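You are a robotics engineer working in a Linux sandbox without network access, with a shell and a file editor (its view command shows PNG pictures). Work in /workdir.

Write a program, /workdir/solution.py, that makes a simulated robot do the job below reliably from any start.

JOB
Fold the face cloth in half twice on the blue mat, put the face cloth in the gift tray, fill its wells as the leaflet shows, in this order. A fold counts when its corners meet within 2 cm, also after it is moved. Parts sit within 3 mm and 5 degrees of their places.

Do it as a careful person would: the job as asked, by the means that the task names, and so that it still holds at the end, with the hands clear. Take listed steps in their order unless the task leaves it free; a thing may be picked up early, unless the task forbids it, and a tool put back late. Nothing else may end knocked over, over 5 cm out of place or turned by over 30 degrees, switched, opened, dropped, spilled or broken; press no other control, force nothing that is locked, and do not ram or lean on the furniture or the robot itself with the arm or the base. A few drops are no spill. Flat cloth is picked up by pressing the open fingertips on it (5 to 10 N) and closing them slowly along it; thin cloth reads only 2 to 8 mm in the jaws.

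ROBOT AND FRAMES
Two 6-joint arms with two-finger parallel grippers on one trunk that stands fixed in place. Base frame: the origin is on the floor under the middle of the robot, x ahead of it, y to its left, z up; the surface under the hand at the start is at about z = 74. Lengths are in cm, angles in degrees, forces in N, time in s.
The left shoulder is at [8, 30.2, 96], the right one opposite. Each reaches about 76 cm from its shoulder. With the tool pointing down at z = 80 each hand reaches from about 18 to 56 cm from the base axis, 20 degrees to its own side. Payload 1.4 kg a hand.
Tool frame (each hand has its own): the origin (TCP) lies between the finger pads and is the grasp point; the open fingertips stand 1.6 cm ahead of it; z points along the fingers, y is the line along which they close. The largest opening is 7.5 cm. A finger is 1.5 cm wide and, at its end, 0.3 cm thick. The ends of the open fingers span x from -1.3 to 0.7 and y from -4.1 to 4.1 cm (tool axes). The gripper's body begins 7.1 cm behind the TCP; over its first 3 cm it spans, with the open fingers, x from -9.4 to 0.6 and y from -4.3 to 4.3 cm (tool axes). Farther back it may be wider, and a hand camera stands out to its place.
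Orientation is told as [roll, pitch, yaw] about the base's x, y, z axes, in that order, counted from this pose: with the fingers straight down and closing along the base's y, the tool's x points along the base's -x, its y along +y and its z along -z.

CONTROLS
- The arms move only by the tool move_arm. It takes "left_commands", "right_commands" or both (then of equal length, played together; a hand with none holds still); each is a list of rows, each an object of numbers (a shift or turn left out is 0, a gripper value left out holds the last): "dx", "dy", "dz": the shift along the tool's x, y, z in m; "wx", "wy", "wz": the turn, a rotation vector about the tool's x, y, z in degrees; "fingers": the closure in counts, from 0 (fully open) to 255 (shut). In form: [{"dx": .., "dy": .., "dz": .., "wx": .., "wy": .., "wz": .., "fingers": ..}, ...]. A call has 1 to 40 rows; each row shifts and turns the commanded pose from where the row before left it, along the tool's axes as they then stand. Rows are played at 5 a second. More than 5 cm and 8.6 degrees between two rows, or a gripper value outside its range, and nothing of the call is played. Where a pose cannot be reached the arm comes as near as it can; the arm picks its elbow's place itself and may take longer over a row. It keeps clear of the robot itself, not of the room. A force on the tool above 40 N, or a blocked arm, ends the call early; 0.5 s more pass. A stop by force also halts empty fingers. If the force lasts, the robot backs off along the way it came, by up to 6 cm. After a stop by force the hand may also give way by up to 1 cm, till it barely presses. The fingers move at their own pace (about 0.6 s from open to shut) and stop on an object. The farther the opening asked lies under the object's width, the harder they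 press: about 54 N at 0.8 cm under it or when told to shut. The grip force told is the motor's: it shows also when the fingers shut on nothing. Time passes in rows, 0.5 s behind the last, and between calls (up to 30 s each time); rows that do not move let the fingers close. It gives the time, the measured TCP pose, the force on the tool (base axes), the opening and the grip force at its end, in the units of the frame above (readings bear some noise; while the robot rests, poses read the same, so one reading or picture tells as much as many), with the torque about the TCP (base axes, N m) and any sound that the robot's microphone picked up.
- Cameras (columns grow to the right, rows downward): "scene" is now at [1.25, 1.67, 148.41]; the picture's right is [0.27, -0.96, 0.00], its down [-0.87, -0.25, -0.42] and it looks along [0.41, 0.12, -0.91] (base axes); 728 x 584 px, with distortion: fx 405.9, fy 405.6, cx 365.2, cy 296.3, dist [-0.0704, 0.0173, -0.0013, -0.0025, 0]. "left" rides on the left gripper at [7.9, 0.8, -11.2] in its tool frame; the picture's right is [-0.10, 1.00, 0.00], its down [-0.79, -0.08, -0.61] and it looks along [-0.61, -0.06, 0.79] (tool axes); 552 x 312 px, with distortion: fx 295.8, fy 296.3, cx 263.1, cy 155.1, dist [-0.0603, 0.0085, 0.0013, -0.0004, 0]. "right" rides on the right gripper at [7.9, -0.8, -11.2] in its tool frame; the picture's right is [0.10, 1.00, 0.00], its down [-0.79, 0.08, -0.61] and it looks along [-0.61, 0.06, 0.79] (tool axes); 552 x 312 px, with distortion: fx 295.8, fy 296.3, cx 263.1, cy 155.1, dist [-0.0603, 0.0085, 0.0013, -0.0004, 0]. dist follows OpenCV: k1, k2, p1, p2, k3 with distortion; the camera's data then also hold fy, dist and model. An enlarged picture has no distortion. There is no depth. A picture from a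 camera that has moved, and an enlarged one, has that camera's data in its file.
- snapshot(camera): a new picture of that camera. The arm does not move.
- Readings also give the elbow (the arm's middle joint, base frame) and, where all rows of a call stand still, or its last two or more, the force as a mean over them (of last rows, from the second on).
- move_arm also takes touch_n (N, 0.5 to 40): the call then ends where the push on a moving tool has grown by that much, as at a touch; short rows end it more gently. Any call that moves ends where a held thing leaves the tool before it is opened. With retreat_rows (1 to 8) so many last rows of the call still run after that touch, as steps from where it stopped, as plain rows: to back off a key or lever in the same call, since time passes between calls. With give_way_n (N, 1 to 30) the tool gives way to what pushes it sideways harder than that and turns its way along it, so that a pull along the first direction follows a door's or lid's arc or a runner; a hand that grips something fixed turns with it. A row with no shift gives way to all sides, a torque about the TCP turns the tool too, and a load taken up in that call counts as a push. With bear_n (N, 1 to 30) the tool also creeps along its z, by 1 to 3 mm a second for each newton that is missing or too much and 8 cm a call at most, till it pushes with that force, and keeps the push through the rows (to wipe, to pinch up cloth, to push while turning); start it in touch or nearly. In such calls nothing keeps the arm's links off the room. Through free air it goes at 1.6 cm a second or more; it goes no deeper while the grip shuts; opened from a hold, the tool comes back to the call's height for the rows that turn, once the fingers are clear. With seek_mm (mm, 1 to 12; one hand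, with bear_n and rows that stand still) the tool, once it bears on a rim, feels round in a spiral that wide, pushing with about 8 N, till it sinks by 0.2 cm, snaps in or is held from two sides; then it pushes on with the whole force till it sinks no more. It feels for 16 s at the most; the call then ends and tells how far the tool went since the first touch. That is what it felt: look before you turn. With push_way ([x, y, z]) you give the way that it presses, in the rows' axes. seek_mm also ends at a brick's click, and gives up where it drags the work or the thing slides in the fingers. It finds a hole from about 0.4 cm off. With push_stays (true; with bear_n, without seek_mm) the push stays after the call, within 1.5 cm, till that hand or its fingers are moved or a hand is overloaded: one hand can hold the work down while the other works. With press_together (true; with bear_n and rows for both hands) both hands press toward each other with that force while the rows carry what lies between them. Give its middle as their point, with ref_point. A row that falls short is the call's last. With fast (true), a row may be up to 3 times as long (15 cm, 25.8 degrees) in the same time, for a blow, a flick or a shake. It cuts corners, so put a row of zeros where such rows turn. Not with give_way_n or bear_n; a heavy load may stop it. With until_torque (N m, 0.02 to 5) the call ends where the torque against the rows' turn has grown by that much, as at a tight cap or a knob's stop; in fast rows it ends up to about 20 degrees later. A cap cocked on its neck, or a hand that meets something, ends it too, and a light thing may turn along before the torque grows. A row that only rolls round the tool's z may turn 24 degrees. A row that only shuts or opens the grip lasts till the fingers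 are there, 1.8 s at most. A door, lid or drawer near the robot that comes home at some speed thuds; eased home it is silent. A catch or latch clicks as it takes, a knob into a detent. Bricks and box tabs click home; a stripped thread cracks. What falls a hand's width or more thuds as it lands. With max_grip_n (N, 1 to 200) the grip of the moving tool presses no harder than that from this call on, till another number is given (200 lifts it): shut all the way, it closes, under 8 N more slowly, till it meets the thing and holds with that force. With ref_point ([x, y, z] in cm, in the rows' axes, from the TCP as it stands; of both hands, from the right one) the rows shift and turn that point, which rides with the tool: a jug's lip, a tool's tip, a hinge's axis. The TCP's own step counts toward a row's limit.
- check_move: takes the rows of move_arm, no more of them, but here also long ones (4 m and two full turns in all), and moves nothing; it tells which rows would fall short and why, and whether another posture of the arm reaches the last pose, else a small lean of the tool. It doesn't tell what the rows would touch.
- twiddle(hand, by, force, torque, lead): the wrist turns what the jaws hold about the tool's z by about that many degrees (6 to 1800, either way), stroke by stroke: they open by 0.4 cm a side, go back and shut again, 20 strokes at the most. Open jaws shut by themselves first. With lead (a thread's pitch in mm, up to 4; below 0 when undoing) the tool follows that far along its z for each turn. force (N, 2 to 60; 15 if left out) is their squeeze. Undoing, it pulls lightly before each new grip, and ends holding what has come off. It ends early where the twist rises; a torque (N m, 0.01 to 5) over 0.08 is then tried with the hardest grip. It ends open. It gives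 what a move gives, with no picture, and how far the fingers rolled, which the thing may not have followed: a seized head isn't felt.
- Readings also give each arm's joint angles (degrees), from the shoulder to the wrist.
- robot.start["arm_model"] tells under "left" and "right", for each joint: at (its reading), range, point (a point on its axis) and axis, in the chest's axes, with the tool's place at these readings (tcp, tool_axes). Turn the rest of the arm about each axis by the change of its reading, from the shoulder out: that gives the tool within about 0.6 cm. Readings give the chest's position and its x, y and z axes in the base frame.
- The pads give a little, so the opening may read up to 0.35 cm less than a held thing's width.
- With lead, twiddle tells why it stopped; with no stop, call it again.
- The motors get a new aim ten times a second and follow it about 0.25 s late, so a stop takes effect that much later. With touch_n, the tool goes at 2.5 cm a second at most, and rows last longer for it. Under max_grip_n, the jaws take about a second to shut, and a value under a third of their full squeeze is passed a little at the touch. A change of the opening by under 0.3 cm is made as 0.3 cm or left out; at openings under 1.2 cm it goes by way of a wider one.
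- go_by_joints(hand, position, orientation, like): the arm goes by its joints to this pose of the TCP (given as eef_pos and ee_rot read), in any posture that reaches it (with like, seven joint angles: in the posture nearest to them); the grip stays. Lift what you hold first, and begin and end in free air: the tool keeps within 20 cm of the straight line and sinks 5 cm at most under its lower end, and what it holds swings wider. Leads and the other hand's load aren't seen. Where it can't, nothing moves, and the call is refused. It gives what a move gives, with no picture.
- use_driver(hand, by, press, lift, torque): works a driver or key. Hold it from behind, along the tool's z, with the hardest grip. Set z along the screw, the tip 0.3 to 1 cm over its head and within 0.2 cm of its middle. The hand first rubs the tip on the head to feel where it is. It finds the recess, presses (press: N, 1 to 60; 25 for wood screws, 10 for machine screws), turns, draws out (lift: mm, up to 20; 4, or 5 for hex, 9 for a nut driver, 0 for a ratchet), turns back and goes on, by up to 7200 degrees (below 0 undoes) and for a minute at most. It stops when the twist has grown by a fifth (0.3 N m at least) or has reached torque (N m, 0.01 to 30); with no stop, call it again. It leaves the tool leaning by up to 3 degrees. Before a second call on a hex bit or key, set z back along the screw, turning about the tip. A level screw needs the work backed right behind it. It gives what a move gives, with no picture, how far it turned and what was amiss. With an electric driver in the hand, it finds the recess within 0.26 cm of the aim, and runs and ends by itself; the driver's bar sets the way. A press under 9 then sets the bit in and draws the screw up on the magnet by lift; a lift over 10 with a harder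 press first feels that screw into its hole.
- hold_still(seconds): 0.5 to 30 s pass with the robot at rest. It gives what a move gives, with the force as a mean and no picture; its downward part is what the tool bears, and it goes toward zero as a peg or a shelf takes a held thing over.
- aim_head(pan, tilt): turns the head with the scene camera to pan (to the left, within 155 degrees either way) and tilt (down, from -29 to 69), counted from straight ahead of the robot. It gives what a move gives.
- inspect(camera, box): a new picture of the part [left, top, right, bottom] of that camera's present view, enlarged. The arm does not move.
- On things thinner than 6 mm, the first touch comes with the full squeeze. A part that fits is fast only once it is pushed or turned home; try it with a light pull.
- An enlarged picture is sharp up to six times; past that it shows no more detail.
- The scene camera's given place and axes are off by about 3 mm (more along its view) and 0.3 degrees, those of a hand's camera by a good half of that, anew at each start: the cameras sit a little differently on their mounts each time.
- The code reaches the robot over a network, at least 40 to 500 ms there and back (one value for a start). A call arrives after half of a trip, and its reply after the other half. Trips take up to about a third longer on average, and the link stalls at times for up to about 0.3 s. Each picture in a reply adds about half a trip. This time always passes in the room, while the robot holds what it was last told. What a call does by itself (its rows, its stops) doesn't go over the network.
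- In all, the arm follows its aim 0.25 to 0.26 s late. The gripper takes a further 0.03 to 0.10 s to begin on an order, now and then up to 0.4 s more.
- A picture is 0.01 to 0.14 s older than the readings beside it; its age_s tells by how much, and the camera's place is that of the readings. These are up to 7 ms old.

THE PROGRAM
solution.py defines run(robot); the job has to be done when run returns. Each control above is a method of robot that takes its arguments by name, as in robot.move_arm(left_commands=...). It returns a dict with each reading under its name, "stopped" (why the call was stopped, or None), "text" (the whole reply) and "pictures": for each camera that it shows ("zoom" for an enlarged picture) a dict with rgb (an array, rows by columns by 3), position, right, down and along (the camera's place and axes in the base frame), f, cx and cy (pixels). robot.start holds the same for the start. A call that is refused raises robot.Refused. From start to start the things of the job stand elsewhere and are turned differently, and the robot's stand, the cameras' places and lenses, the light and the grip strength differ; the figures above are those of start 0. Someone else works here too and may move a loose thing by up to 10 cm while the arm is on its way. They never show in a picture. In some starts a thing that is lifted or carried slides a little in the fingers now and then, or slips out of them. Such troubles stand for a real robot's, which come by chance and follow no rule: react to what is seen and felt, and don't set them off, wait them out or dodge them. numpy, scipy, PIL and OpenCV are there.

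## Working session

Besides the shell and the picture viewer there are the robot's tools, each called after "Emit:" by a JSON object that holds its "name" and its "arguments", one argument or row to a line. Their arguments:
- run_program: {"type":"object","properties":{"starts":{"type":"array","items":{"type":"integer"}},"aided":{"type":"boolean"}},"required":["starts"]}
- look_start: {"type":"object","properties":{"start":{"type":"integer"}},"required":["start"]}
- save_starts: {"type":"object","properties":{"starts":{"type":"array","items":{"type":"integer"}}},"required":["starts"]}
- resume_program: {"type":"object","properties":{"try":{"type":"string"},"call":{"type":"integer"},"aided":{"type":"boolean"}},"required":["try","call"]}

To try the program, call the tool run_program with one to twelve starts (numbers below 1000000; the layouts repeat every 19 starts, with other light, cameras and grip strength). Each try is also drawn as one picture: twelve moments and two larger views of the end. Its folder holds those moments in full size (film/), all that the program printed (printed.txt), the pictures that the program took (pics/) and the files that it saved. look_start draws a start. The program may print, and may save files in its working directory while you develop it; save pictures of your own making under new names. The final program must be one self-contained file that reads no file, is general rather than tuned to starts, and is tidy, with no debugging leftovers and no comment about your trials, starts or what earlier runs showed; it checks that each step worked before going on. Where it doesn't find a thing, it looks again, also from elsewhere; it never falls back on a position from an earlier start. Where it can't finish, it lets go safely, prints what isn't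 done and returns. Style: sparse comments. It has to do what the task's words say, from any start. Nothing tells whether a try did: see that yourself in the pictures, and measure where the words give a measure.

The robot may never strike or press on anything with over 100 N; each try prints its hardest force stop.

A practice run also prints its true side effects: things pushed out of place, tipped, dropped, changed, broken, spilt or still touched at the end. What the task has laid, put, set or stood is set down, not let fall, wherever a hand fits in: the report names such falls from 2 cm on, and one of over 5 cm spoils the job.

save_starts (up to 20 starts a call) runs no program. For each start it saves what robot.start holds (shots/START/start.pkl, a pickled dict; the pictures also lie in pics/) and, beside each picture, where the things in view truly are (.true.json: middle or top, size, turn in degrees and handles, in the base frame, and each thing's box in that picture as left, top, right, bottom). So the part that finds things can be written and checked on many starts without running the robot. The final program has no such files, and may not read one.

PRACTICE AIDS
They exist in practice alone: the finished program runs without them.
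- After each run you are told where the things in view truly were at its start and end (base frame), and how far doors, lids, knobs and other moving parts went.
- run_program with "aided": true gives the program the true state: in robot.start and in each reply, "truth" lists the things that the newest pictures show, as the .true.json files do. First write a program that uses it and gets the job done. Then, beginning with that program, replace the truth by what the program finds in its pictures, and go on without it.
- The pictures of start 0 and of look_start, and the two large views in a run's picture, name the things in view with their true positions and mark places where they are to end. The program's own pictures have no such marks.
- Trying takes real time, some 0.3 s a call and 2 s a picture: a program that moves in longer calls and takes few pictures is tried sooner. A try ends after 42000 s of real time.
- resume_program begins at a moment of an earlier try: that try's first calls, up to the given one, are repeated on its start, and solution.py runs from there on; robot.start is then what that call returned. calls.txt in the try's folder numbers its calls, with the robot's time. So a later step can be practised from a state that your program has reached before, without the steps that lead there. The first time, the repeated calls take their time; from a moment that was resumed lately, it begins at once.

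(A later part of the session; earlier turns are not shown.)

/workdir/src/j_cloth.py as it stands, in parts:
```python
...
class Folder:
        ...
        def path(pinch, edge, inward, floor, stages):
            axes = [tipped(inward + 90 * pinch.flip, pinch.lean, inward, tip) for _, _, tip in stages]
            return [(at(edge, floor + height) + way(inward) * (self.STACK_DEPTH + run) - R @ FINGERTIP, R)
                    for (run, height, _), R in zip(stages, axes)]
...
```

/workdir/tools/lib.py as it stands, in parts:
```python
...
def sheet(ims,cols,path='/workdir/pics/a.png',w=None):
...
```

```bash
cd /workdir; cat src/h_room.py src/i_worker.py src/g_clothsee.py
```

```text
FINGERTIP = np.array([-0.1, 0.0, 1.6])
CAMERA = np.array([7.9, 0.0, -11.2])
# Along a finger: z, the least and the greatest x, and the thickness.
FINGER = np.array([[-7.2, -9.0, 0.7, 2.6], [-4.3, -7.0, 0.7, 2.6], [-1.2, -2.6, 0.5, 0.8], [1.65, -0.6, 0.35, 0.35]])


def finger_solids(opening):
    """The two fingers and the gripper's body in tool axes, each as the corners of a convex solid."""
    finger = np.vstack([grid((low, high), (opening / 2, opening / 2 + thick), [z]) for z, low, high, thick in FINGER])
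    return [finger, finger * [1, -1, 1], grid((-9.4, 0.8), (-4.4, 4.4), (-6.3, -8.0))]


def finger_points(opening):
    levels = np.array([1.65, 0.8, 0, -1.2, -2.3, -3.3, -4.3, -5.7, -7.2])
    slices = zip(levels, *(np.interp(levels, FINGER[:, 0], FINGER[:, k]) for k in (1, 2, 3)))
    finger = np.vstack([grid(np.linspace(low, high, 2 + int((high - low) / 1.6)), (opening / 2, opening / 2 + thick), [z])
                        for z, low, high, thick in slices])
    return np.vstack([finger, finger * [1, -1, 1]])


def hand_balls():
    """The rest of the hand as rows of x, y, z and radius."""
    body = grid(np.linspace(-8.2, -0.6, 5), np.linspace(-3.1, 3.1, 4), [-8.3], [1.6])
    return np.vstack([body, [[-4.4, 0, -12.5, 5.0], [-4.4, 0, -16.6, 4.5], [4.0, 0, -12.5, 2.0], [8.0, 0, -11.8, 2.4]]])


def outline_round(points):
    flat = np.asarray(points, np.float32)[:, :2].copy()
    return cv2.approxPolyDP(cv2.convexHull(flat), 0.08, True)[:, 0].astype(float)


class Room:
    """What stands on and round the table, as upright prisms."""
    BALLS = hand_balls()

    def __init__(self):
        self.prisms = {}
        self.put('stand', [at(rectangle((20, 42), (-3.5, 0)), 89.5)])

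    def put(self, name, solids):
        self.prisms[name] = [(outline_round(solid), solid[:, 2].max()) for solid in solids]

    def gap(self, points, radii=0.0, but=(), far=4.0):
        """How far, up to far, each set of points or balls is from the nearest thing."""
        gaps, radii = np.full(points.shape[:-1], far), np.broadcast_to(radii, points.shape[:-1])
        for name, prisms in self.prisms.items():
            for outline, top in prisms if name not in but else ():
                reach = (radii + far)[..., None]
                near = ((points < at(outline.max(0), top) + reach) & (points > at(outline.min(0), 0) - reach)).all(-1)
                apart = np.maximum(outside_by(outline, points[near]), points[near][:, 2] - top) - radii[near]
                gaps[near] = np.minimum(gaps[near], apart)
        return gaps.min(-1)

    def clearance(self, hand, p, R, opening, but=(), load=None):
        """The gap between the arm, with the tool at each of these poses, and the things."""
        def placed(points):
            return points @ R.swapaxes(-1, -2) + p[..., None, :]
        _, _, elbow, knuckle, _, _ = hand.kin.chain(p, R)[1]
        arm = np.stack([knuckle, 0.75 * knuckle + 0.25 * elbow, 0.5 * (knuckle + elbow)], -2)
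        balls = np.concatenate([placed(self.BALLS[:, :3]), arm], -2)
        radii = np.r_[self.BALLS[:, 3], 5.0, 4.5, 4.5]
        fingers = finger_points(opening)
        gaps = [self.gap(balls, radii, but) - 0.4, self.gap(placed(fingers), 0.0, but),
                (balls[..., 2] - radii).min(-1) - MAT_Z - 0.4, placed(fingers[fingers[:, 2] < -3])[..., 2].min(-1) - MAT_Z]
        return np.min(gaps + ([] if load is None else [self.gap(placed(load), 0.0, but)]), 0)

    def ease(self, hand, p, R, opening, but=(), load=None):
        """The lesser of that gap and the room left in the joints, at six degrees to the cm."""
        ease = np.atleast_1d(hand.margin(p, R) / 6)
        p, R, fit = p.reshape(-1, 3), R.reshape(-1, 3, 3), ease.reshape(-1)
        reached = np.nonzero(fit > 0)[0]
        for some in np.array_split(reached, 1 + len(reached) // 500) if len(reached) else ():
            fit[some] = np.minimum(fit[some], self.clearance(hand, p[some], R[some], opening, but, load))
        return fit.reshape(ease.shape)


class Worker(Body):
    """The robot at the table: what it has seen there, and its ways between the things."""
    PARKED = {'left': (102, 33, 99, 0, 0, 0), 'right': (-35, 24, 98, 0, 0, 0)}
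    GAZE = (24, 58)

    def __init__(self, robot):
        super().__init__(robot)
        self.room = Room()
        self.view = self.mat = self.mat_front = self.back = self.tray = self.board = None
        self.goods, self.found = make_goods(), {}

    def raised(self, hand, pose, z):
        """That pose, lifted to at least z and drawn in as far as the arm needs for it."""
        polar = hand.kin.polar(*pose)
        if polar[2] >= z:
            return pose
        x = grid(np.arange(0, 12, 1.5), np.arange(0, 31, 10))
        x = x[np.argsort(x[:, 0] + x[:, 1] / 5)]
        polar[2] = z
        p, R = hand.kin.pose(polar - x[:, :1] * [0, 1, 0, 0, 0, 0] - x[:, 1:] * [0, 0, 0, 0, 0, 1])
        best = np.minimum(hand.margin(p, R), 2.5).argmax()
        return p[best], R[best]

    def route(self, hand, p, R, but=()):
        """Up, round and down to this pose, just high enough to clear everything."""
        hand.resync()
        for z in np.arange(MAT_Z + 4, MAT_Z + 27, 1.5):
            start, goal = self.raised(hand, hand.aim, z), self.raised(hand, (p, R), z)
            places, axes = hand.kin.arc(start, goal, 48)
            load = None if hand.load is None else hand.load.points
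            gaps = self.room.clearance(hand, places, axes, hand.opening, but, load)
            if gaps.min() > 1.5 or gaps.min() > min(gaps[0], gaps[-1]) - 0.2 and z > MAT_Z + 12:
                break
        count = 1 + int(max(dist(start[0], goal[0]) / 12, np.linalg.norm(to_rotvec(start[1].T @ goal[1])) / 24,
                            abs(hand.kin.polar(*start)[3] - hand.kin.polar(*goal)[3]) / 24))
        path = [start] * (start is not hand.aim) + list(zip(*hand.kin.arc(start, goal, count)))
        return path + [(p, R)] * int(goal[0][2] > p[2] + 0.01)

    def travel(self, hand, p, R, but=(), **options):
        return self.move({hand: self.route(hand, p, R, but)}, **options)

    def park(self, *hands):
        paths = {hand: self.route(hand, *hand.kin.pose(self.PARKED[hand.name])) for hand in hands or self.hands
                 if dist(hand.p, hand.kin.pose(self.PARKED[hand.name])[0]) > 3}
        if paths:
            length = max(map(len, paths.values()))
            self.move({hand: path + path[-1:] * (length - len(path)) for hand, path in paths.items()})

    def look(self, gaze=GAZE):
        self.robot.aim_head(pan=gaze[0], tilt=gaze[1])
        self.view = self.snap()
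        self.mat = mat_colour(self.view, cover(self.view, [at(rectangle((18, 35), (42, 20)), MAT_Z)]))
        strip = grid(np.arange(20.5, 40, 0.25), np.arange(-5, 45, 1.0), [MAT_Z]).reshape(-1, 50, 3)
        blue = sample(colour_shares(self.view, self.mat)['mat'], self.view.project(strip)).mean(1)
        self.mat_front = strip[np.argmax(blue > 0.6 * blue.max()), 0, 0]

    def find_wooden(self, kind, known=None):
        known_copy = copy.copy(known)
        for thing in [known_copy] * (known is not None) + [None]:
            thing = thing or search_wooden(self.snap(), kind)
            if fit_wooden(self.zoom(self.view, thing.box(), 10), thing, (10, 6, 4, 3, 2)) > (0.45 if thing is not known_copy else 0.6):
                return thing
        raise Mishap('the %s is not to be seen' % kind.__name__.lower())

    def find_tray(self):
        self.tray = self.find_wooden(Tray, self.tray)
        self.room.put('tray', self.tray.solids())
        self.back = max(59.0, self.tray.box()[:, 0].max() + 2)
        self.room.put('leaflet', [at(rectangle((15, 45), (self.back + 15 + step / 3, 10)), MAT_Z + step + 6) for step in (0, 6, 12, 18, 24)])

    def find_board(self):
        self.board = self.find_wooden(Board, self.board)
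        self.room.put('board', [self.board.box()])

    def find_goods(self):
        view = self.zoom(self.view, [[16, 24, 74], [58, 24, 80], [16, 76, 74], [58, 76, 80]])
        sight = Sight(view, self.mat, at(self.board.pose, MAT_Z))
        for good in self.goods:
            found = seek_good(sight, good, self.board, lambda p: (p[:, 0] > 12) & (p[:, 0] < 58) & (p[:, 1] < 82) & (p[:, 1] > 24))[0]
            self.found[good.name] = found
            self.room.put(good.name, [found.solid()])

    def fingers_in(self, view, hand, more=()):
        return cover(view, [solid @ hand.R.T + hand.p for solid in finger_solids(hand.opening)] + list(more), 5)

    def arms_in(self, view):
        """A mask of the arms in a picture of the scene camera."""
        cube, solids = grid((-1, 1), (-1, 1), (-1, 1)), []
        for hand in self.hands:
            joints = hand.kin.chain(hand.p, hand.R)[1][1:5]
            solids += [np.vstack([a + 4.5 * cube, b + 4.5 * cube]) for a, b in zip(joints, joints[1:])]
            parts = finger_solids(hand.opening) + [CAMERA + 2 * cube, hand.kin.wrist + UP * 3 + 4.5 * cube]
            solids += [part @ hand.R.T + hand.p for part in parts]
        return cover(view, [solid for solid in solids if ((solid - view.pos) @ view.R[:, 2]).min() > 3], 2)

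    def sight_tray(self, hand, view, hidden):
        """Puts a hand camera's picture in its true place by the tray in it; None if the tray is not where it was."""
        spread = 2.5 if len(hand.looks) > 1 else 7.5
        placed = place_camera(view, self.tray, hidden, spread, np.array([0.8 * spread] * 3 + [0.27 * spread] * 3))
        if placed is None or placed[2] < 60 or placed[3] < 0.55:
            return None
        return view.shifted(placed[0]), placed[1]

    def view_tray(self, hand):
        """Looks at the tray with the wrist turned three ways, and more if a look fails."""
        x = grid(np.arange(-180, 180, 15), np.arange(-10, 41, 10), (-20, 0, 20), (22, 26, 30, 34), (2, 8))
        R = grip_axes(*x[:, :3].T)
        gaze = R @ unit([-0.55, 0, 0.84])
        p = self.tray.world(x[:, 4:] * [1, 0, 0]) - gaze * x[:, 3:4] - R @ CAMERA
        fit = np.nonzero((p[:, 2] > MAT_Z + 9) & (self.room.ease(hand, p, R, 7.5) > 1.9))[0]
        roll = hand.kin.chain(p[fit], R[fit])[0][:, 5]
        cost = x[fit, 3] / 8 + 3 * gaze[fit, 2] + abs(x[fit, 2]) / 60 - x[fit, 4] / 12
        for tried, wanted in enumerate((-70, 0, 70, 35, -35)):
            if len(hand.looks) >= 3 or tried - len(hand.looks) > 1 or not len(fit):
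                break
            best = fit[np.argmin(cost + abs(roll - wanted) / 20)]
            self.travel(hand, p[best], R[best])
            view = self.snap(hand)
            placed = self.sight_tray(hand, view, self.fingers_in(view, hand))
            if placed:
                hand.learn(*placed)
        self.park(hand)

    def calibrate(self):
        """Learns both arms' errors; looks taken while the tray was moved are thrown away."""
        for hand in self.hands:
            for _ in range(3):
                before = self.tray.box()
                self.view_tray(hand)
                self.find_tray()
                if dist(before, self.tray.box()).max() < 0.4 and len(hand.looks) > 1:
                    break
                hand.fault, hand.looks = np.zeros(18), []
            else:
                raise Mishap('the %s camera does not make out the tray' % hand.name)


CLOTH_SIDE = 27.6
CLOTH_TOP = MAT_Z + 0.6


def cloth_mask(view, mat, area):
    """The largest patch of cloth within that area of the picture."""
    shares = colour_shares(view, mat)
    cloth = shares['cream'] + shares['purple'] + shares['white']
    mask = ndi.binary_opening((cloth + shares['wood'] > 0.45) & (area > 0)).astype(np.uint8)
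    slit = cv2.getStructuringElement(cv2.MORPH_ELLIPSE, (1 + 2 * int(0.7 * view.f[0] / (view.pos[2] - MAT_Z)),) * 2)
    patches, count = ndi.label(cv2.morphologyEx(mask, cv2.MORPH_CLOSE, slit))
    if not count:
        return np.zeros_like(area)
    best = 1 + ndi.sum(cloth, patches, np.arange(1, count + 1)).argmax()
    return ndi.binary_fill_holes(patches == best).astype(np.uint8)


def outline_of(view, mask, levels=(CLOTH_TOP,), gap=0.2):
    """The outline, anticlockwise and evenly spaced, of a slab that fills the mask on each of these levels."""
    rows, cols = np.nonzero(mask[::4, ::4])
    if len(rows) < 20:
        return np.zeros((0, 2))
    seen = view.on_level(4 * np.c_[cols, rows], levels[0])[:, :2]
    cell, low = 0.08, seen.min(0) - 2
    x, y = np.meshgrid(*(np.arange(a, min(b, a + 60), cell) for a, b in zip(low, seen.max(0) + 2)))
    plan = np.min([sample(mask * 255, view.project(at(np.dstack([x, y]), z))) for z in levels], 0)
    contours = cv2.findContours((plan > 127).astype(np.uint8), cv2.RETR_EXTERNAL, cv2.CHAIN_APPROX_NONE)[0]
    if not contours or max(map(len, contours)) < 60:
        return np.zeros((0, 2))
    points = ndi.gaussian_filter1d(low + cell * max(contours, key=len)[:, 0], 1, axis=0, mode='wrap')
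    if cv2.contourArea(points.astype(np.float32), True) < 0:
        points = points[::-1]
    run = np.r_[0, np.cumsum(np.linalg.norm(np.diff(points, axis=0), axis=1))]
    return np.stack([np.interp(np.arange(0, run[-1], gap), run, c) for c in points.T], -1)


def fit_line(points):
    """A point on the best line, its direction (as the points run), and the points' scatter."""
    mean = points.mean(0)
    _, s, vt = np.linalg.svd(points - mean, full_matrices=False)
    return mean, vt[0] * np.sign(vt[0] @ (points[-1] - points[0])), s[1] / np.sqrt(len(points))


def crossing(one, other):
    return one[0] + one[1] * np.linalg.lstsq(np.c_[one[1], -other[1]], other[0] - one[0], rcond=None)[0][0]


class Corner:
    """A corner of an outline: its place, the headings of its two sides, and how far it is from a crisp right angle."""

    def __init__(self, outline, i, reach=17):
        ring = np.roll(outline, -i, 0)
        ahead, behind = fit_line(ring[2:reach]), fit_line(ring[-2:-reach:-1])
        self.p, self.run = crossing(ahead, behind), 0.2 * i
        self.ahead, self.behind = heading(ahead[1]), heading(behind[1])
        self.angle = (self.behind - self.ahead) % 360
        self.blunt = np.linalg.norm(ring[np.arange(-4, 5)] - self.p, axis=1).min()
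        self.flaw = abs(self.angle - 88) / 30 + self.blunt / 0.3 + (ahead[2] + behind[2]) / 0.15


def corners_of(outline):
    if len(outline) < 60:
        return []
    before, after = outline - np.roll(outline, 8, 0), np.roll(outline, -8, 0) - outline
    bend = np.degrees(np.arctan2(before[:, 0] * after[:, 1] - before[:, 1] * after[:, 0], (before * after).sum(1)))
    peaks = np.nonzero((bend > 45) & (bend == ndi.maximum_filter1d(bend, 13, mode='wrap')))[0]
    return sorted((Corner(outline, i) for i in peaks), key=lambda c: c.flaw)


def quad_of(outline, ahead):
    """The near right, far right, far left and near left corners of a nearly square-cornered outline, or None."""
    if len(outline) < 100:
        return None
    ahead += wrap(cv2.minAreaRect(outline.astype(np.float32))[2] - ahead, 90)
    sides = []
    for out in ahead + np.array([-90, 0, 90, 180]):
        depth, across = outline @ way(out)[:2], outline @ way(out + 90)[:2]
        middle = abs(across - (across.max() + across.min()) / 2) < 0.38 * np.ptp(across)
        side = middle & (depth > (depth.max() + depth.min()) / 2)
        if side.sum() < 10:
            return None
        sides.append(fit_line(outline[side]))
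    if max(side[2] for side in sides) > 0.8:
        return None
    return np.array([crossing(sides[k - 1], sides[k]) for k in range(4)])
```

```bash
cd /workdir; grep -n "" runs/015_start8/log.txt | sed -n '/offset/,$p' | cut -c1-260 | tail -n +18; ls runs/015_start8/pics runs/015_start1/pics
```

```text
20:  76/ 241    14r bear_n  r[32.9 -2.8 75.9] e[0 0 0] Fz8 o4.09 [[36.8,16.9,74.8],[28.9,10.5,74.3],[31.7,-4.2,74.3],[43.5,15.4,74.4]] o0.33 t80.0
21:  79/ 264    10r bear_n  r[32.7 -1.1 75.9] e[0 0 0] Fz9 o0.39 [[36.8,16.9,74.8],[28.9,10.5,74.3],[31.8,-2.0,74.2],[43.5,15.4,74.4]] o0.32 t80.0
22:  80/ 271    1r  r[32.6 -0.9 77. ] e[-1  1 -5] Fz-2 o0.39 [[36.8,16.9,74.8],[28.9,10.5,74.3],[31.5,-1.8,75.1],[43.5,15.4,74.4]] o0.32 t80.0
23:  80/ 271 > pinch
24:  81/ 276    1r  l[-1.2 62.2 98.4] e[-3 -2 -6] Fz-1 o4.09 [[36.8,16.9,74.8],[28.9,10.5,74.3],[31.5,-1.8,75.1],[43.5,15.4,74.4]] o0.32 t80.0
25:  88/ 312    29r  l[42.5 13.8 80.1] e[-2 -1  4] Fz0 o4.09 [[36.8,16.9,74.8],[28.9,10.5,74.3],[31.5,-1.7,75.1],[43.5,15.4,74.4]] o0.32 t80.0
26:  88/ 318    1r  l[42.4 13.7 77.4] e[-2 -2  5] Fz2 o4.09 [[36.8,16.9,74.8],[28.9,10.5,74.3],[31.5,-1.7,75.2],[43.5,15.4,74.4]] o0.32 t80.0
27:  89/ 324    1r  l[42.6 14.  76.9] e[ 0  1 -1] Fz1 o4.09 [[36.8,16.9,74.8],[28.9,10.5,74.3],[31.5,-1.7,75.2],[43.5,15.4,74.5]] o0.32 t79.9
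28:  90/ 330    1r  l[42.8 13.9 77. ] e[1 0 0] Fz1 o4.09 [[36.8,16.9,74.8],[28.9,10.5,74.3],[31.5,-1.7,75.2],[43.5,15.4,74.4]] o0.32 t80.0
29:  94/ 356    14r bear_n  l[42.7 13.8 75.6] e[0 0 0] Fz10 o4.09 [[36.7,17.0,74.7],[28.9,10.5,74.3],[31.5,-1.7,75.2],[43.5,15.3,74.7]] o0.32 t79.9
30: 101/ 413    10r bear_n  l[41.3 13.8 75.6] e[0 0 0] Fz9 o0.45 [[36.6,17.0,74.4],[28.9,10.5,74.3],[31.4,-1.6,75.2],[41.9,15.1,74.3]] o0.31 t79.9
31: 102/ 421    1r  l[40.8 14.  76.5] e[-5  2 -6] Fz-2 o0.45 [[36.6,17.0,74.4],[28.9,10.5,74.3],[31.4,-1.6,75.2],[41.3,15.4,75.0]] o0.31 t79.9
32: 106/ 451    2r  r[32.5 -0.7 81.6] e[-1  1 -4] Fz-1 o0.39 l[40.4 14.2 81. ] e[-5  2 -6] Fz-2 o0.45 [[36.5,17.0,74.3],[28.9,10.5,74.3],[31.2,-1.4,79.8],[40.7,15.5,79.5]] o0.30 t81.1
33: 107/ 457    1r  l[40.8 14.  81.5] e[ 0 -1  0] Fz-2 o0.45 r[32.4 -0.7 82. ] e[-1  1 -1] Fz-3 o0.39 [[36.7,16.9,74.6],[28.9,10.5,74.3],[31.2,-1.4,80.2],[41.2,15.3,80.1]] o0.31 t81.4
34: 112/ 495    21r  r[ 28.   -7.4 103.8] e[-1  2  0] Fz-2 o0.39 l[ 22.8  16.2 103.9] e[-1 -3  1] Fz-3 o0.45 [[25.8,19.4,77.1],[28.1,-7.3,77.1],[28.6,-8.4,102.2],[23.2,17.5,102.4]] o0.11 t103.4
35: 112/ 495 hung [[25.8,19.4,77.1],[28.1,-7.3,77.1],[28.6,-8.4,102.2],[23.2,17.5,102.4]] o0.11 t103.4
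36: 117/ 530    20r  r[47.  -3.5 85.3] e[-1  0  1] Fz1 o0.39 l[41.8 20.4 85.4] e[-2 -1  1] Fz-0 o0.45 [[23.1,19.1,74.3],[29.2,-7.7,74.4],[47.6,-4.5,83.9],[42.3,21.6,84.3]] o0.73 t85.2
37: 117/ 530 > laid_corners
38: 117/ 533 < laid_corners [[29.5 -7.7] [23.4 19.3]]
39: 121/ 566    14r  r[31.8 -4.8 78. ] e[-1  2  1] Fz1 o0.39 l[26.3 18.7 78.2] e[-1 -3  1] Fz1 o0.45 [[22.6,19.0,74.3],[29.3,-7.8,74.4],[32.8,-5.8,76.5],[27.0,20.1,76.9]] o0.53 t77.9
40: 122/ 577    1r  l[26.5 18.8 78.1] e[ 0 -2  0] Fz2 o0.45 r[31.8 -4.9 78. ] e[-1  1  0] Fz2 o0.39 [[22.6,19.0,74.3],[29.3,-7.8,74.4],[32.8,-5.9,76.5],[27.1,20.2,76.8]] o0.53 t77.8
41: 123/ 585    1r  r[31.5 -4.9 77.1] e[0 2 1] Fz3 o0.39 l[26.1 18.8 77.2] e[ 1 -1  0] Fz3 o0.45 [[22.5,19.0,74.3],[29.6,-7.8,74.4],[32.5,-5.9,75.6],[26.9,20.3,75.9]] o0.53 t76.9
42: 123/ 585 > let_go
43: 124/ 592    1r  l[26.1 18.9 77.2] e[1 0 0] Fz1 o3.05 r[31.6 -5.  77.1] e[0 1 0] Fz1 o2.97 [[22.5,19.0,74.3],[29.6,-7.8,74.4],[30.5,-6.2,77.4],[25.0,20.0,77.3]] o0.53 t77.4
44: 126/ 600    6r  l[23.2 18.3 84.6] e[1 1 0] Fz-1 o3.05 r[28.7 -5.9 84.5] e[ 1 -2  0] Fz-1 o2.97 [[22.5,19.0,74.3],[29.6,-7.8,74.4],[29.7,-6.8,75.8],[24.0,20.1,75.5]] o0.53 t75.8
45: 132/ 611    24r  l[-0.6 62.5 99.1] e[2 2 1] Fz-0 o3.05 r[ 26.  -43.6  97.9] e[ 3  1 -1] Fz-2 o2.97 [[22.5,19.0,74.3],[29.6,-7.8,74.4],[29.7,-6.8,75.8],[24.0,20.1,75.5]] o0.53 t75.8
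46: 132/ 613 == fold_once [[22.5,19.0,74.3],[29.6,-7.8,74.4],[29.7,-6.8,75.8],[24.0,20.1,75.5]] o0.53 t75.8 03:1.9 12:1.0
47: 132/ 615 > quad
48: 132/ 620 < quad [[29.5 -7.7] [42.5 -4.6] [36.3 22.5] [22.4 20.1]]
49: 132/ 620 > pinch
50: 135/ 623    1r  l[-0.6 62.5 99. ] e[2 2 0] Fz-0 o3.75 [[22.5,19.0,74.3],[29.6,-7.8,74.4],[29.7,-6.8,75.8],[24.0,20.1,75.5]] o0.53 t75.8
51: 142/ 633    28r  l[33.9 -5.8 80. ] e[1 0 2] Fz1 o3.75 [[22.5,19.0,74.3],[29.6,-7.8,74.4],[29.7,-6.8,75.8],[24.0,20.1,75.5]] o0.53 t75.8
52: 143/ 635    1r  l[33.9 -5.8 77.4] e[0 0 3] Fz2 o3.75 [[22.5,19.0,74.3],[29.6,-7.8,74.4],[29.7,-6.8,75.8],[24.0,20.1,75.5]] o0.53 t75.8
53: 144/ 637    1r  l[33.9 -5.7 77. ] e[ 0  1 -1] Fz2 o3.75 [[22.5,19.0,74.3],[29.6,-7.8,74.4],[29.7,-6.8,75.8],[24.0,20.1,75.5]] o0.53 t75.8
54: 147/ 655    14r bear_n  l[33.8 -6.  75.9] e[0 0 0] Fz11 o3.75 [[22.5,19.0,74.3],[29.6,-7.8,74.4],[29.7,-6.8,75.8],[24.0,20.1,75.5]] o0.53 t75.8
55: 150/ 675    10r bear_n  l[33.2 -4.8 76. ] e[0 0 0] Fz12 o0.48 [[22.5,18.4,74.3],[29.7,-7.2,76.0],[29.3,-6.8,76.4],[24.0,19.6,75.5]] o0.50 t76.4
56: 151/ 685    1r  l[33.1 -4.4 76.5] e[ -1   4 -10] Fz-1 o0.48 [[22.5,18.5,74.3],[29.7,-6.8,76.1],[29.3,-6.4,76.5],[24.0,19.6,75.5]] o0.50 t76.5
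57: 156/ 716    21r  l[28.  19.2 79.1] e[ 3  8 -3] Fz1 o0.36 [[22.5,18.5,74.3],[24.9,16.6,79.6],[23.3,18.3,78.3],[23.8,19.6,75.1]] o0.27 t80.8
58: 157/ 720    1r  l[27.7 18.5 79.3] e[ 1  1 -1] Fz-1 o0.36 [[22.5,18.5,74.3],[24.4,16.1,79.5],[23.2,17.8,78.3],[23.8,19.6,75.1]] o0.27 t80.9
59: 158/ 726    1r  l[27.6 18.8 78.3] e[ 1  0 -1] Fz2 o0.36 [[22.5,18.5,74.3],[24.2,16.9,78.5],[23.1,18.5,77.4],[23.8,19.5,75.0]] o0.27 t80.2
60: 158/ 726 > let_go
61: 159/ 731    1r  l[27.6 18.8 78.4] e[ 0  0 -1] Fz0 o2.97 [[22.6,18.4,74.3],[22.7,17.8,76.2],[23.0,19.3,76.5],[23.8,19.5,75.0]] o0.27 t78.2
62: 161/ 737    6r  l[27.  21.6 85.8] e[ 2 -2 -1] Fz-0 o2.97 [[22.6,18.4,74.3],[22.5,17.8,75.8],[23.0,19.6,75.4],[23.8,19.5,74.8]] o0.27 t77.7
63: 165/ 741    17r  l[-0.8 62.4 99.5] e[0 1 5] Fz-2 o2.97 [[22.6,18.4,74.3],[22.5,17.8,75.8],[23.0,19.6,75.4],[23.8,19.5,74.8]] o0.27 t77.7
64: 165/ 743 == fold_twice [[22.6,18.4,74.3],[22.5,17.8,75.8],[23.0,19.6,75.4],[23.8,19.5,74.8]] o0.27 t77.7 03:1.6 12:1.9 01:0.6 23:0.8 02:1.3 13:2.1
65: 165/ 744 > quad
66: 165/ 750 < quad [[26.   5.2] [39.2  9.3] [35.8 22. ] [23.  19.8]]
67: 165/ 750 > pinch
68: 169/ 753    1r  r[ 25.9 -43.7  97.9] e[ 2  1 -1] Fz0 o4.98 [[22.6,18.4,74.3],[22.5,17.8,75.8],[23.0,19.6,75.4],[23.8,19.5,74.8]] o0.27 t77.7
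69: 173/ 759    17r  r[32.4  8.4 80. ] e[ 2 -1 -1] Fz-0 o4.98 [[22.6,18.4,74.3],[22.5,17.8,75.8],[23.0,19.6,75.4],[23.8,19.5,74.8]] o0.27 t77.7
70: 174/ 761    1r  r[32.4  8.3 77.5] e[ 2 -2  1] Fz2 o4.98 [[22.6,18.4,74.3],[22.5,17.8,75.8],[23.0,19.6,75.4],[23.8,19.5,74.8]] o0.27 t77.7
71: 175/ 767    1r  r[32.2  8.4 77.2] e[ 0 -1 -2] Fz-0 o4.98 [[22.6,18.5,74.3],[22.5,17.8,75.8],[23.0,19.6,75.4],[23.8,19.5,74.8]] o0.27 t77.8
72: 176/ 772    1r  r[32.1  8.4 77.3] e[ 0  0 -1] Fz-0 o4.98 [[22.5,18.5,74.3],[22.5,17.8,75.8],[23.0,19.6,75.4],[23.8,19.5,74.8]] o0.27 t77.7
73: 180/ 786    14r bear_n  r[32.   8.5 76.1] e[0 0 0] Fz11 o4.98 [[22.6,18.4,74.3],[22.5,17.8,75.9],[23.0,19.6,75.4],[23.8,19.5,74.8]] o0.27 t77.7
74: 182/ 800    10r bear_n  r[31.1 10.7 76.5] e[0 0 0] Fz12 o0.87 [[22.3,18.7,74.3],[22.2,18.1,75.9],[22.7,19.9,75.4],[23.6,19.8,74.8]] o0.24 t78.0
75: 183/ 808    1r  r[31.3 10.9 77.3] e[ 1  2 -8] Fz2 o0.87 [[22.3,18.7,74.3],[22.2,18.2,75.9],[22.7,19.9,75.4],[23.5,19.8,74.8]] o0.24 t78.6
76: 186/ 832    12r  r[29.5 17.2 90.8] e[ -1   1 -12] Fz-2 o0.84 [[25.5,14.6,75.9],[24.4,18.0,78.9],[25.8,18.4,76.9],[24.8,17.3,76.9]] o0.11 t92.1
77: 187/ 839    1r  r[29.6 17.  92.1] e[ 1 -1  1] Fz-2 o0.84 [[25.7,14.3,77.3],[24.1,17.9,80.4],[25.5,18.2,78.3],[24.5,17.2,78.3]] o0.11 t93.4
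78: 187/ 839 hung [[25.7,14.3,77.3],[24.1,17.9,80.4],[25.5,18.2,78.3],[24.5,17.2,78.3]] o0.11 t93.4
79: 192/ 884    20r  r[ 32.  -18.2  92.1] e[ 2  0 -4] Fz-0 o0.84 [[27.6,-19.2,77.6],[26.9,-15.4,80.9],[28.5,-15.3,78.8],[27.2,-16.1,78.8]] o0.11 t93.8
80: 196/ 919    13r  r[ 31.7 -24.5  77.7] e[-2  7  1] Fz7 o0.84 [[27.1,-20.0,74.8],[26.3,-13.8,75.8],[28.2,-15.0,74.8],[27.4,-17.2,74.8]] o0.22 t79.4
81: 196/ 919 > let_go
82: 202/ 974    1r  r[ 31.6 -24.6  77.5] e[-3  6  0] Fz3 o3.05 [[27.1,-19.3,74.8],[26.3,-13.1,75.1],[28.1,-14.6,74.8],[27.3,-16.5,74.8]] o0.23 t78.8
83: 203/ 988    6r  r[ 31.8 -27.9  84.7] e[-2  3 -3] Fz-2 o3.05 [[26.8,-20.5,74.8],[26.1,-14.6,75.0],[28.1,-13.2,74.8],[27.1,-17.7,74.8]] o0.24 t78.8
84: 205/ 991    6r  r[ 25.5 -43.7  97.9] e[-1  1 -1] Fz-1 o3.05 [[26.8,-20.5,74.8],[26.1,-14.6,75.0],[28.1,-13.2,74.8],[27.1,-17.7,74.8]] o0.24 t78.8
85: 205/ 993 == to_tray [[26.8,-20.5,74.8],[26.1,-14.6,75.0],[28.1,-13.2,74.8],[27.1,-17.7,74.8]] o0.24 t78.8 03:2.8 12:2.4 01:5.9 23:4.6 02:7.4 13:3.3
runs/015_start1/pics:
000_left.json
000_left.png
000_right.json
000_right.png
000_scene.json
000_scene.png
004_scene.json
004_scene.png
005_scene.json
005_scene.png
006_zoom.json
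006_zoom.png
007_scene.json
007_scene.png
008_zoom.json
008_zoom.png
009_zoom.json
009_zoom.png
012_left.json
012_left.png
014_left.json
014_left.png
017_left.json
017_left.png
020_zoom.json
020_zoom.png
023_right.json
023_right.png
025_right.json
025_right.png
028_right.json
028_right.png
030_right.json
030_right.png
033_zoom.json
033_zoom.png
034_zoom.json
034_zoom.png
035_zoom.json
035_zoom.png
037_scene.json
037_scene.png
038_zoom.json
038_zoom.png
064_zoom.json
064_zoom.png
067_zoom.json
067_zoom.png
068_zoom.json
068_zoom.png

runs/015_start8/pics:
000_left.json
000_left.png
000_right.json
000_right.png
000_scene.json
000_scene.png
003_scene.json
003_scene.png
004_scene.json
004_scene.png
005_zoom.json
005_zoom.png
006_scene.json
006_scene.png
007_zoom.json
007_zoom.png
008_zoom.json
008_zoom.png
011_left.json
011_left.png
013_left.json
013_left.png
016_left.json
016_left.png
019_zoom.json
019_zoom.png
022_right.json
022_right.png
024_right.json
024_right.png
027_right.json
027_right.png
029_zoom.json
029_zoom.png
030_zoom.json
030_zoom.png
031_zoom.json
031_zoom.png
033_scene.json
033_scene.png
034_zoom.json
034_zoom.png
059_zoom.json
059_zoom.png
061_zoom.json
061_zoom.png
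070_scene.json
070_scene.png
071_zoom.json
071_zoom.png
072_scene.json
072_scene.png
073_zoom.json
073_zoom.png
090_scene.json
090_scene.png
091_zoom.json
091_zoom.png
092_scene.json
092_scene.png
093_zoom.json
093_zoom.png
106_zoom.json
106_zoom.png
113_scene.json
113_scene.png
114_zoom.json
114_zoom.png
```

View /workdir/runs/015_start8/film.png

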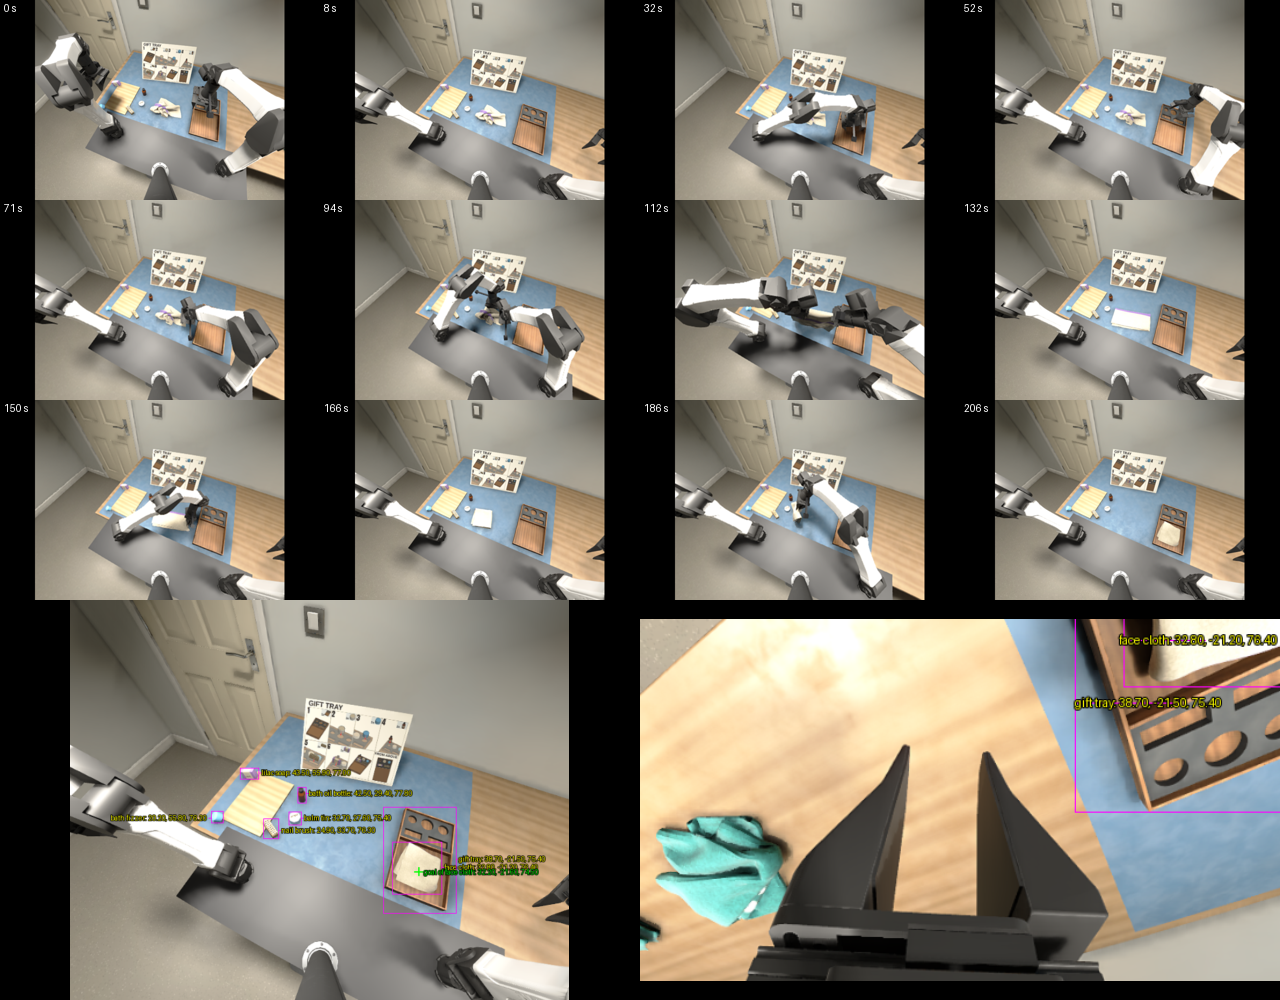

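```bash
cd /workdir; cat tools/lib.py | head -60; ls runs/015_start{4,13,12,0}/pics | grep zoom.png | tr '\n' ' '; for n in 1 0; do sed -n '/hung/,$p' runs/015_start$n/log.txt | cut -c1-250 | head -5; done
```

```text
import json,pickle,glob,os,sys
from PIL import Image
def load(*fs):
    g=sys._getframe(1).f_globals
    for f in fs: exec(compile(open('/workdir/src/'+f+'.py').read(),f,'exec'),g)
def pic(path):
    import numpy as np
    d=json.load(open(path.replace('.png','.json'))); d['rgb']=np.array(Image.open(path).convert('RGB')); return d
def sheet(ims,cols,path='/workdir/pics/a.png',w=None):
    import numpy as np
    ims=[Image.fromarray(np.asarray(i)) if not isinstance(i,Image.Image) else i for i in ims]
    if w: ims=[i.resize((w,int(i.height*w/i.width)),Image.LANCZOS) for i in ims]
    W=max(i.width for i in ims);rows=[ims[k:k+cols] for k in range(0,len(ims),cols)]
    H=[max(i.height for i in r) for r in rows]
    S=Image.new('RGB',(W*min(cols,len(ims)),sum(H)))
    for j,r in enumerate(rows):
        for k,i in enumerate(r): S.paste(i,(W*k,sum(H[:j])))
    S.save(path)
def asview(d,V):
    v=V.__new__(V); v.__dict__.update(d); return v
006_zoom.png 008_zoom.png 009_zoom.png 020_zoom.png 030_zoom.png 031_zoom.png 032_zoom.png 035_zoom.png 064_zoom.png 066_zoom.png 067_zoom.png 006_zoom.png 008_zoom.png 009_zoom.png 020_zoom.png 030_zoom.png 031_zoom.png 033_zoom.png 036_zoom.png 051_zoom.png 077_zoom.png 079_zoom.png 089_zoom.png 091_zoom.png 112_zoom.png 114_zoom.png 121_zoom.png 005_zoom.png 007_zoom.png 008_zoom.png 019_zoom.png 029_zoom.png 030_zoom.png 031_zoom.png 034_zoom.png 048_zoom.png 062_zoom.png 086_zoom.png 088_zoom.png 099_zoom.png 101_zoom.png 118_zoom.png 120_zoom.png 133_zoom.png 138_zoom.png 005_zoom.png 007_zoom.png 008_zoom.png 019_zoom.png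 029_zoom.png 030_zoom.png 031_zoom.png 034_zoom.png 049_zoom.png 076_zoom.png 078_zoom.png 088_zoom.png 090_zoom.png 111_zoom.png 113_zoom.png 124_zoom.png 133_zoom.png  118/ 511 hung [[26.8,30.0,78.1],[24.7,3.4,77.0],[24.0,1.4,102.2],[23.9,28.1,103.3]] o0.10 t104.3
 123/ 544    20r  r[43.3  2.2 85.5] e[-1  1  2] Fz0 o0.44 l[42.9 26.7 85.5] e[-4  0  2] Fz1 o0.38 [[26.5,30.3,74.3],[25.8,2.6,74.4],[43.4,1.6,83.9],[43.1,28.3,84.7]] o0.68 t85.7
 123/ 544 > laid_corners
 123/ 548 Traceback (most recent call last):
  File "solution.py", line 1494, in run
 124/ 537 hung [[27.3,33.9,77.9],[22.4,7.5,76.7],[24.5,4.9,101.9],[24.6,32.0,103.1]] o0.09 t104.1
 130/ 573    20r  r[43.3  6.4 85.4] e[-1  1  3] Fz0 o0.47 l[43.1 31.1 85.4] e[-2  0  1] Fz1 o0.50 [[26.7,34.1,74.3],[25.7,6.5,74.4],[43.9,4.9,83.9],[43.9,32.0,84.7]] o0.67 t85.7
 130/ 573 > laid_corners
 130/ 577 Traceback (most recent call last):
  File "solution.py", line 1494, in run
```

```bash
cd /workdir; python3 -c "
import sys;sys.path.insert(0,'tools')
from lib import *
R='runs/015_start%s/pics/%s_zoom.png'
sheet([Image.open(R%a) for a in [(1,'067'),(0,'066'),(8,'061'),(8,'073'),(8,'093'),(8,'106'),(8,'114'),(4,'113'),(4,'133')]],3,w=480)"
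```

```text
(no output)
```

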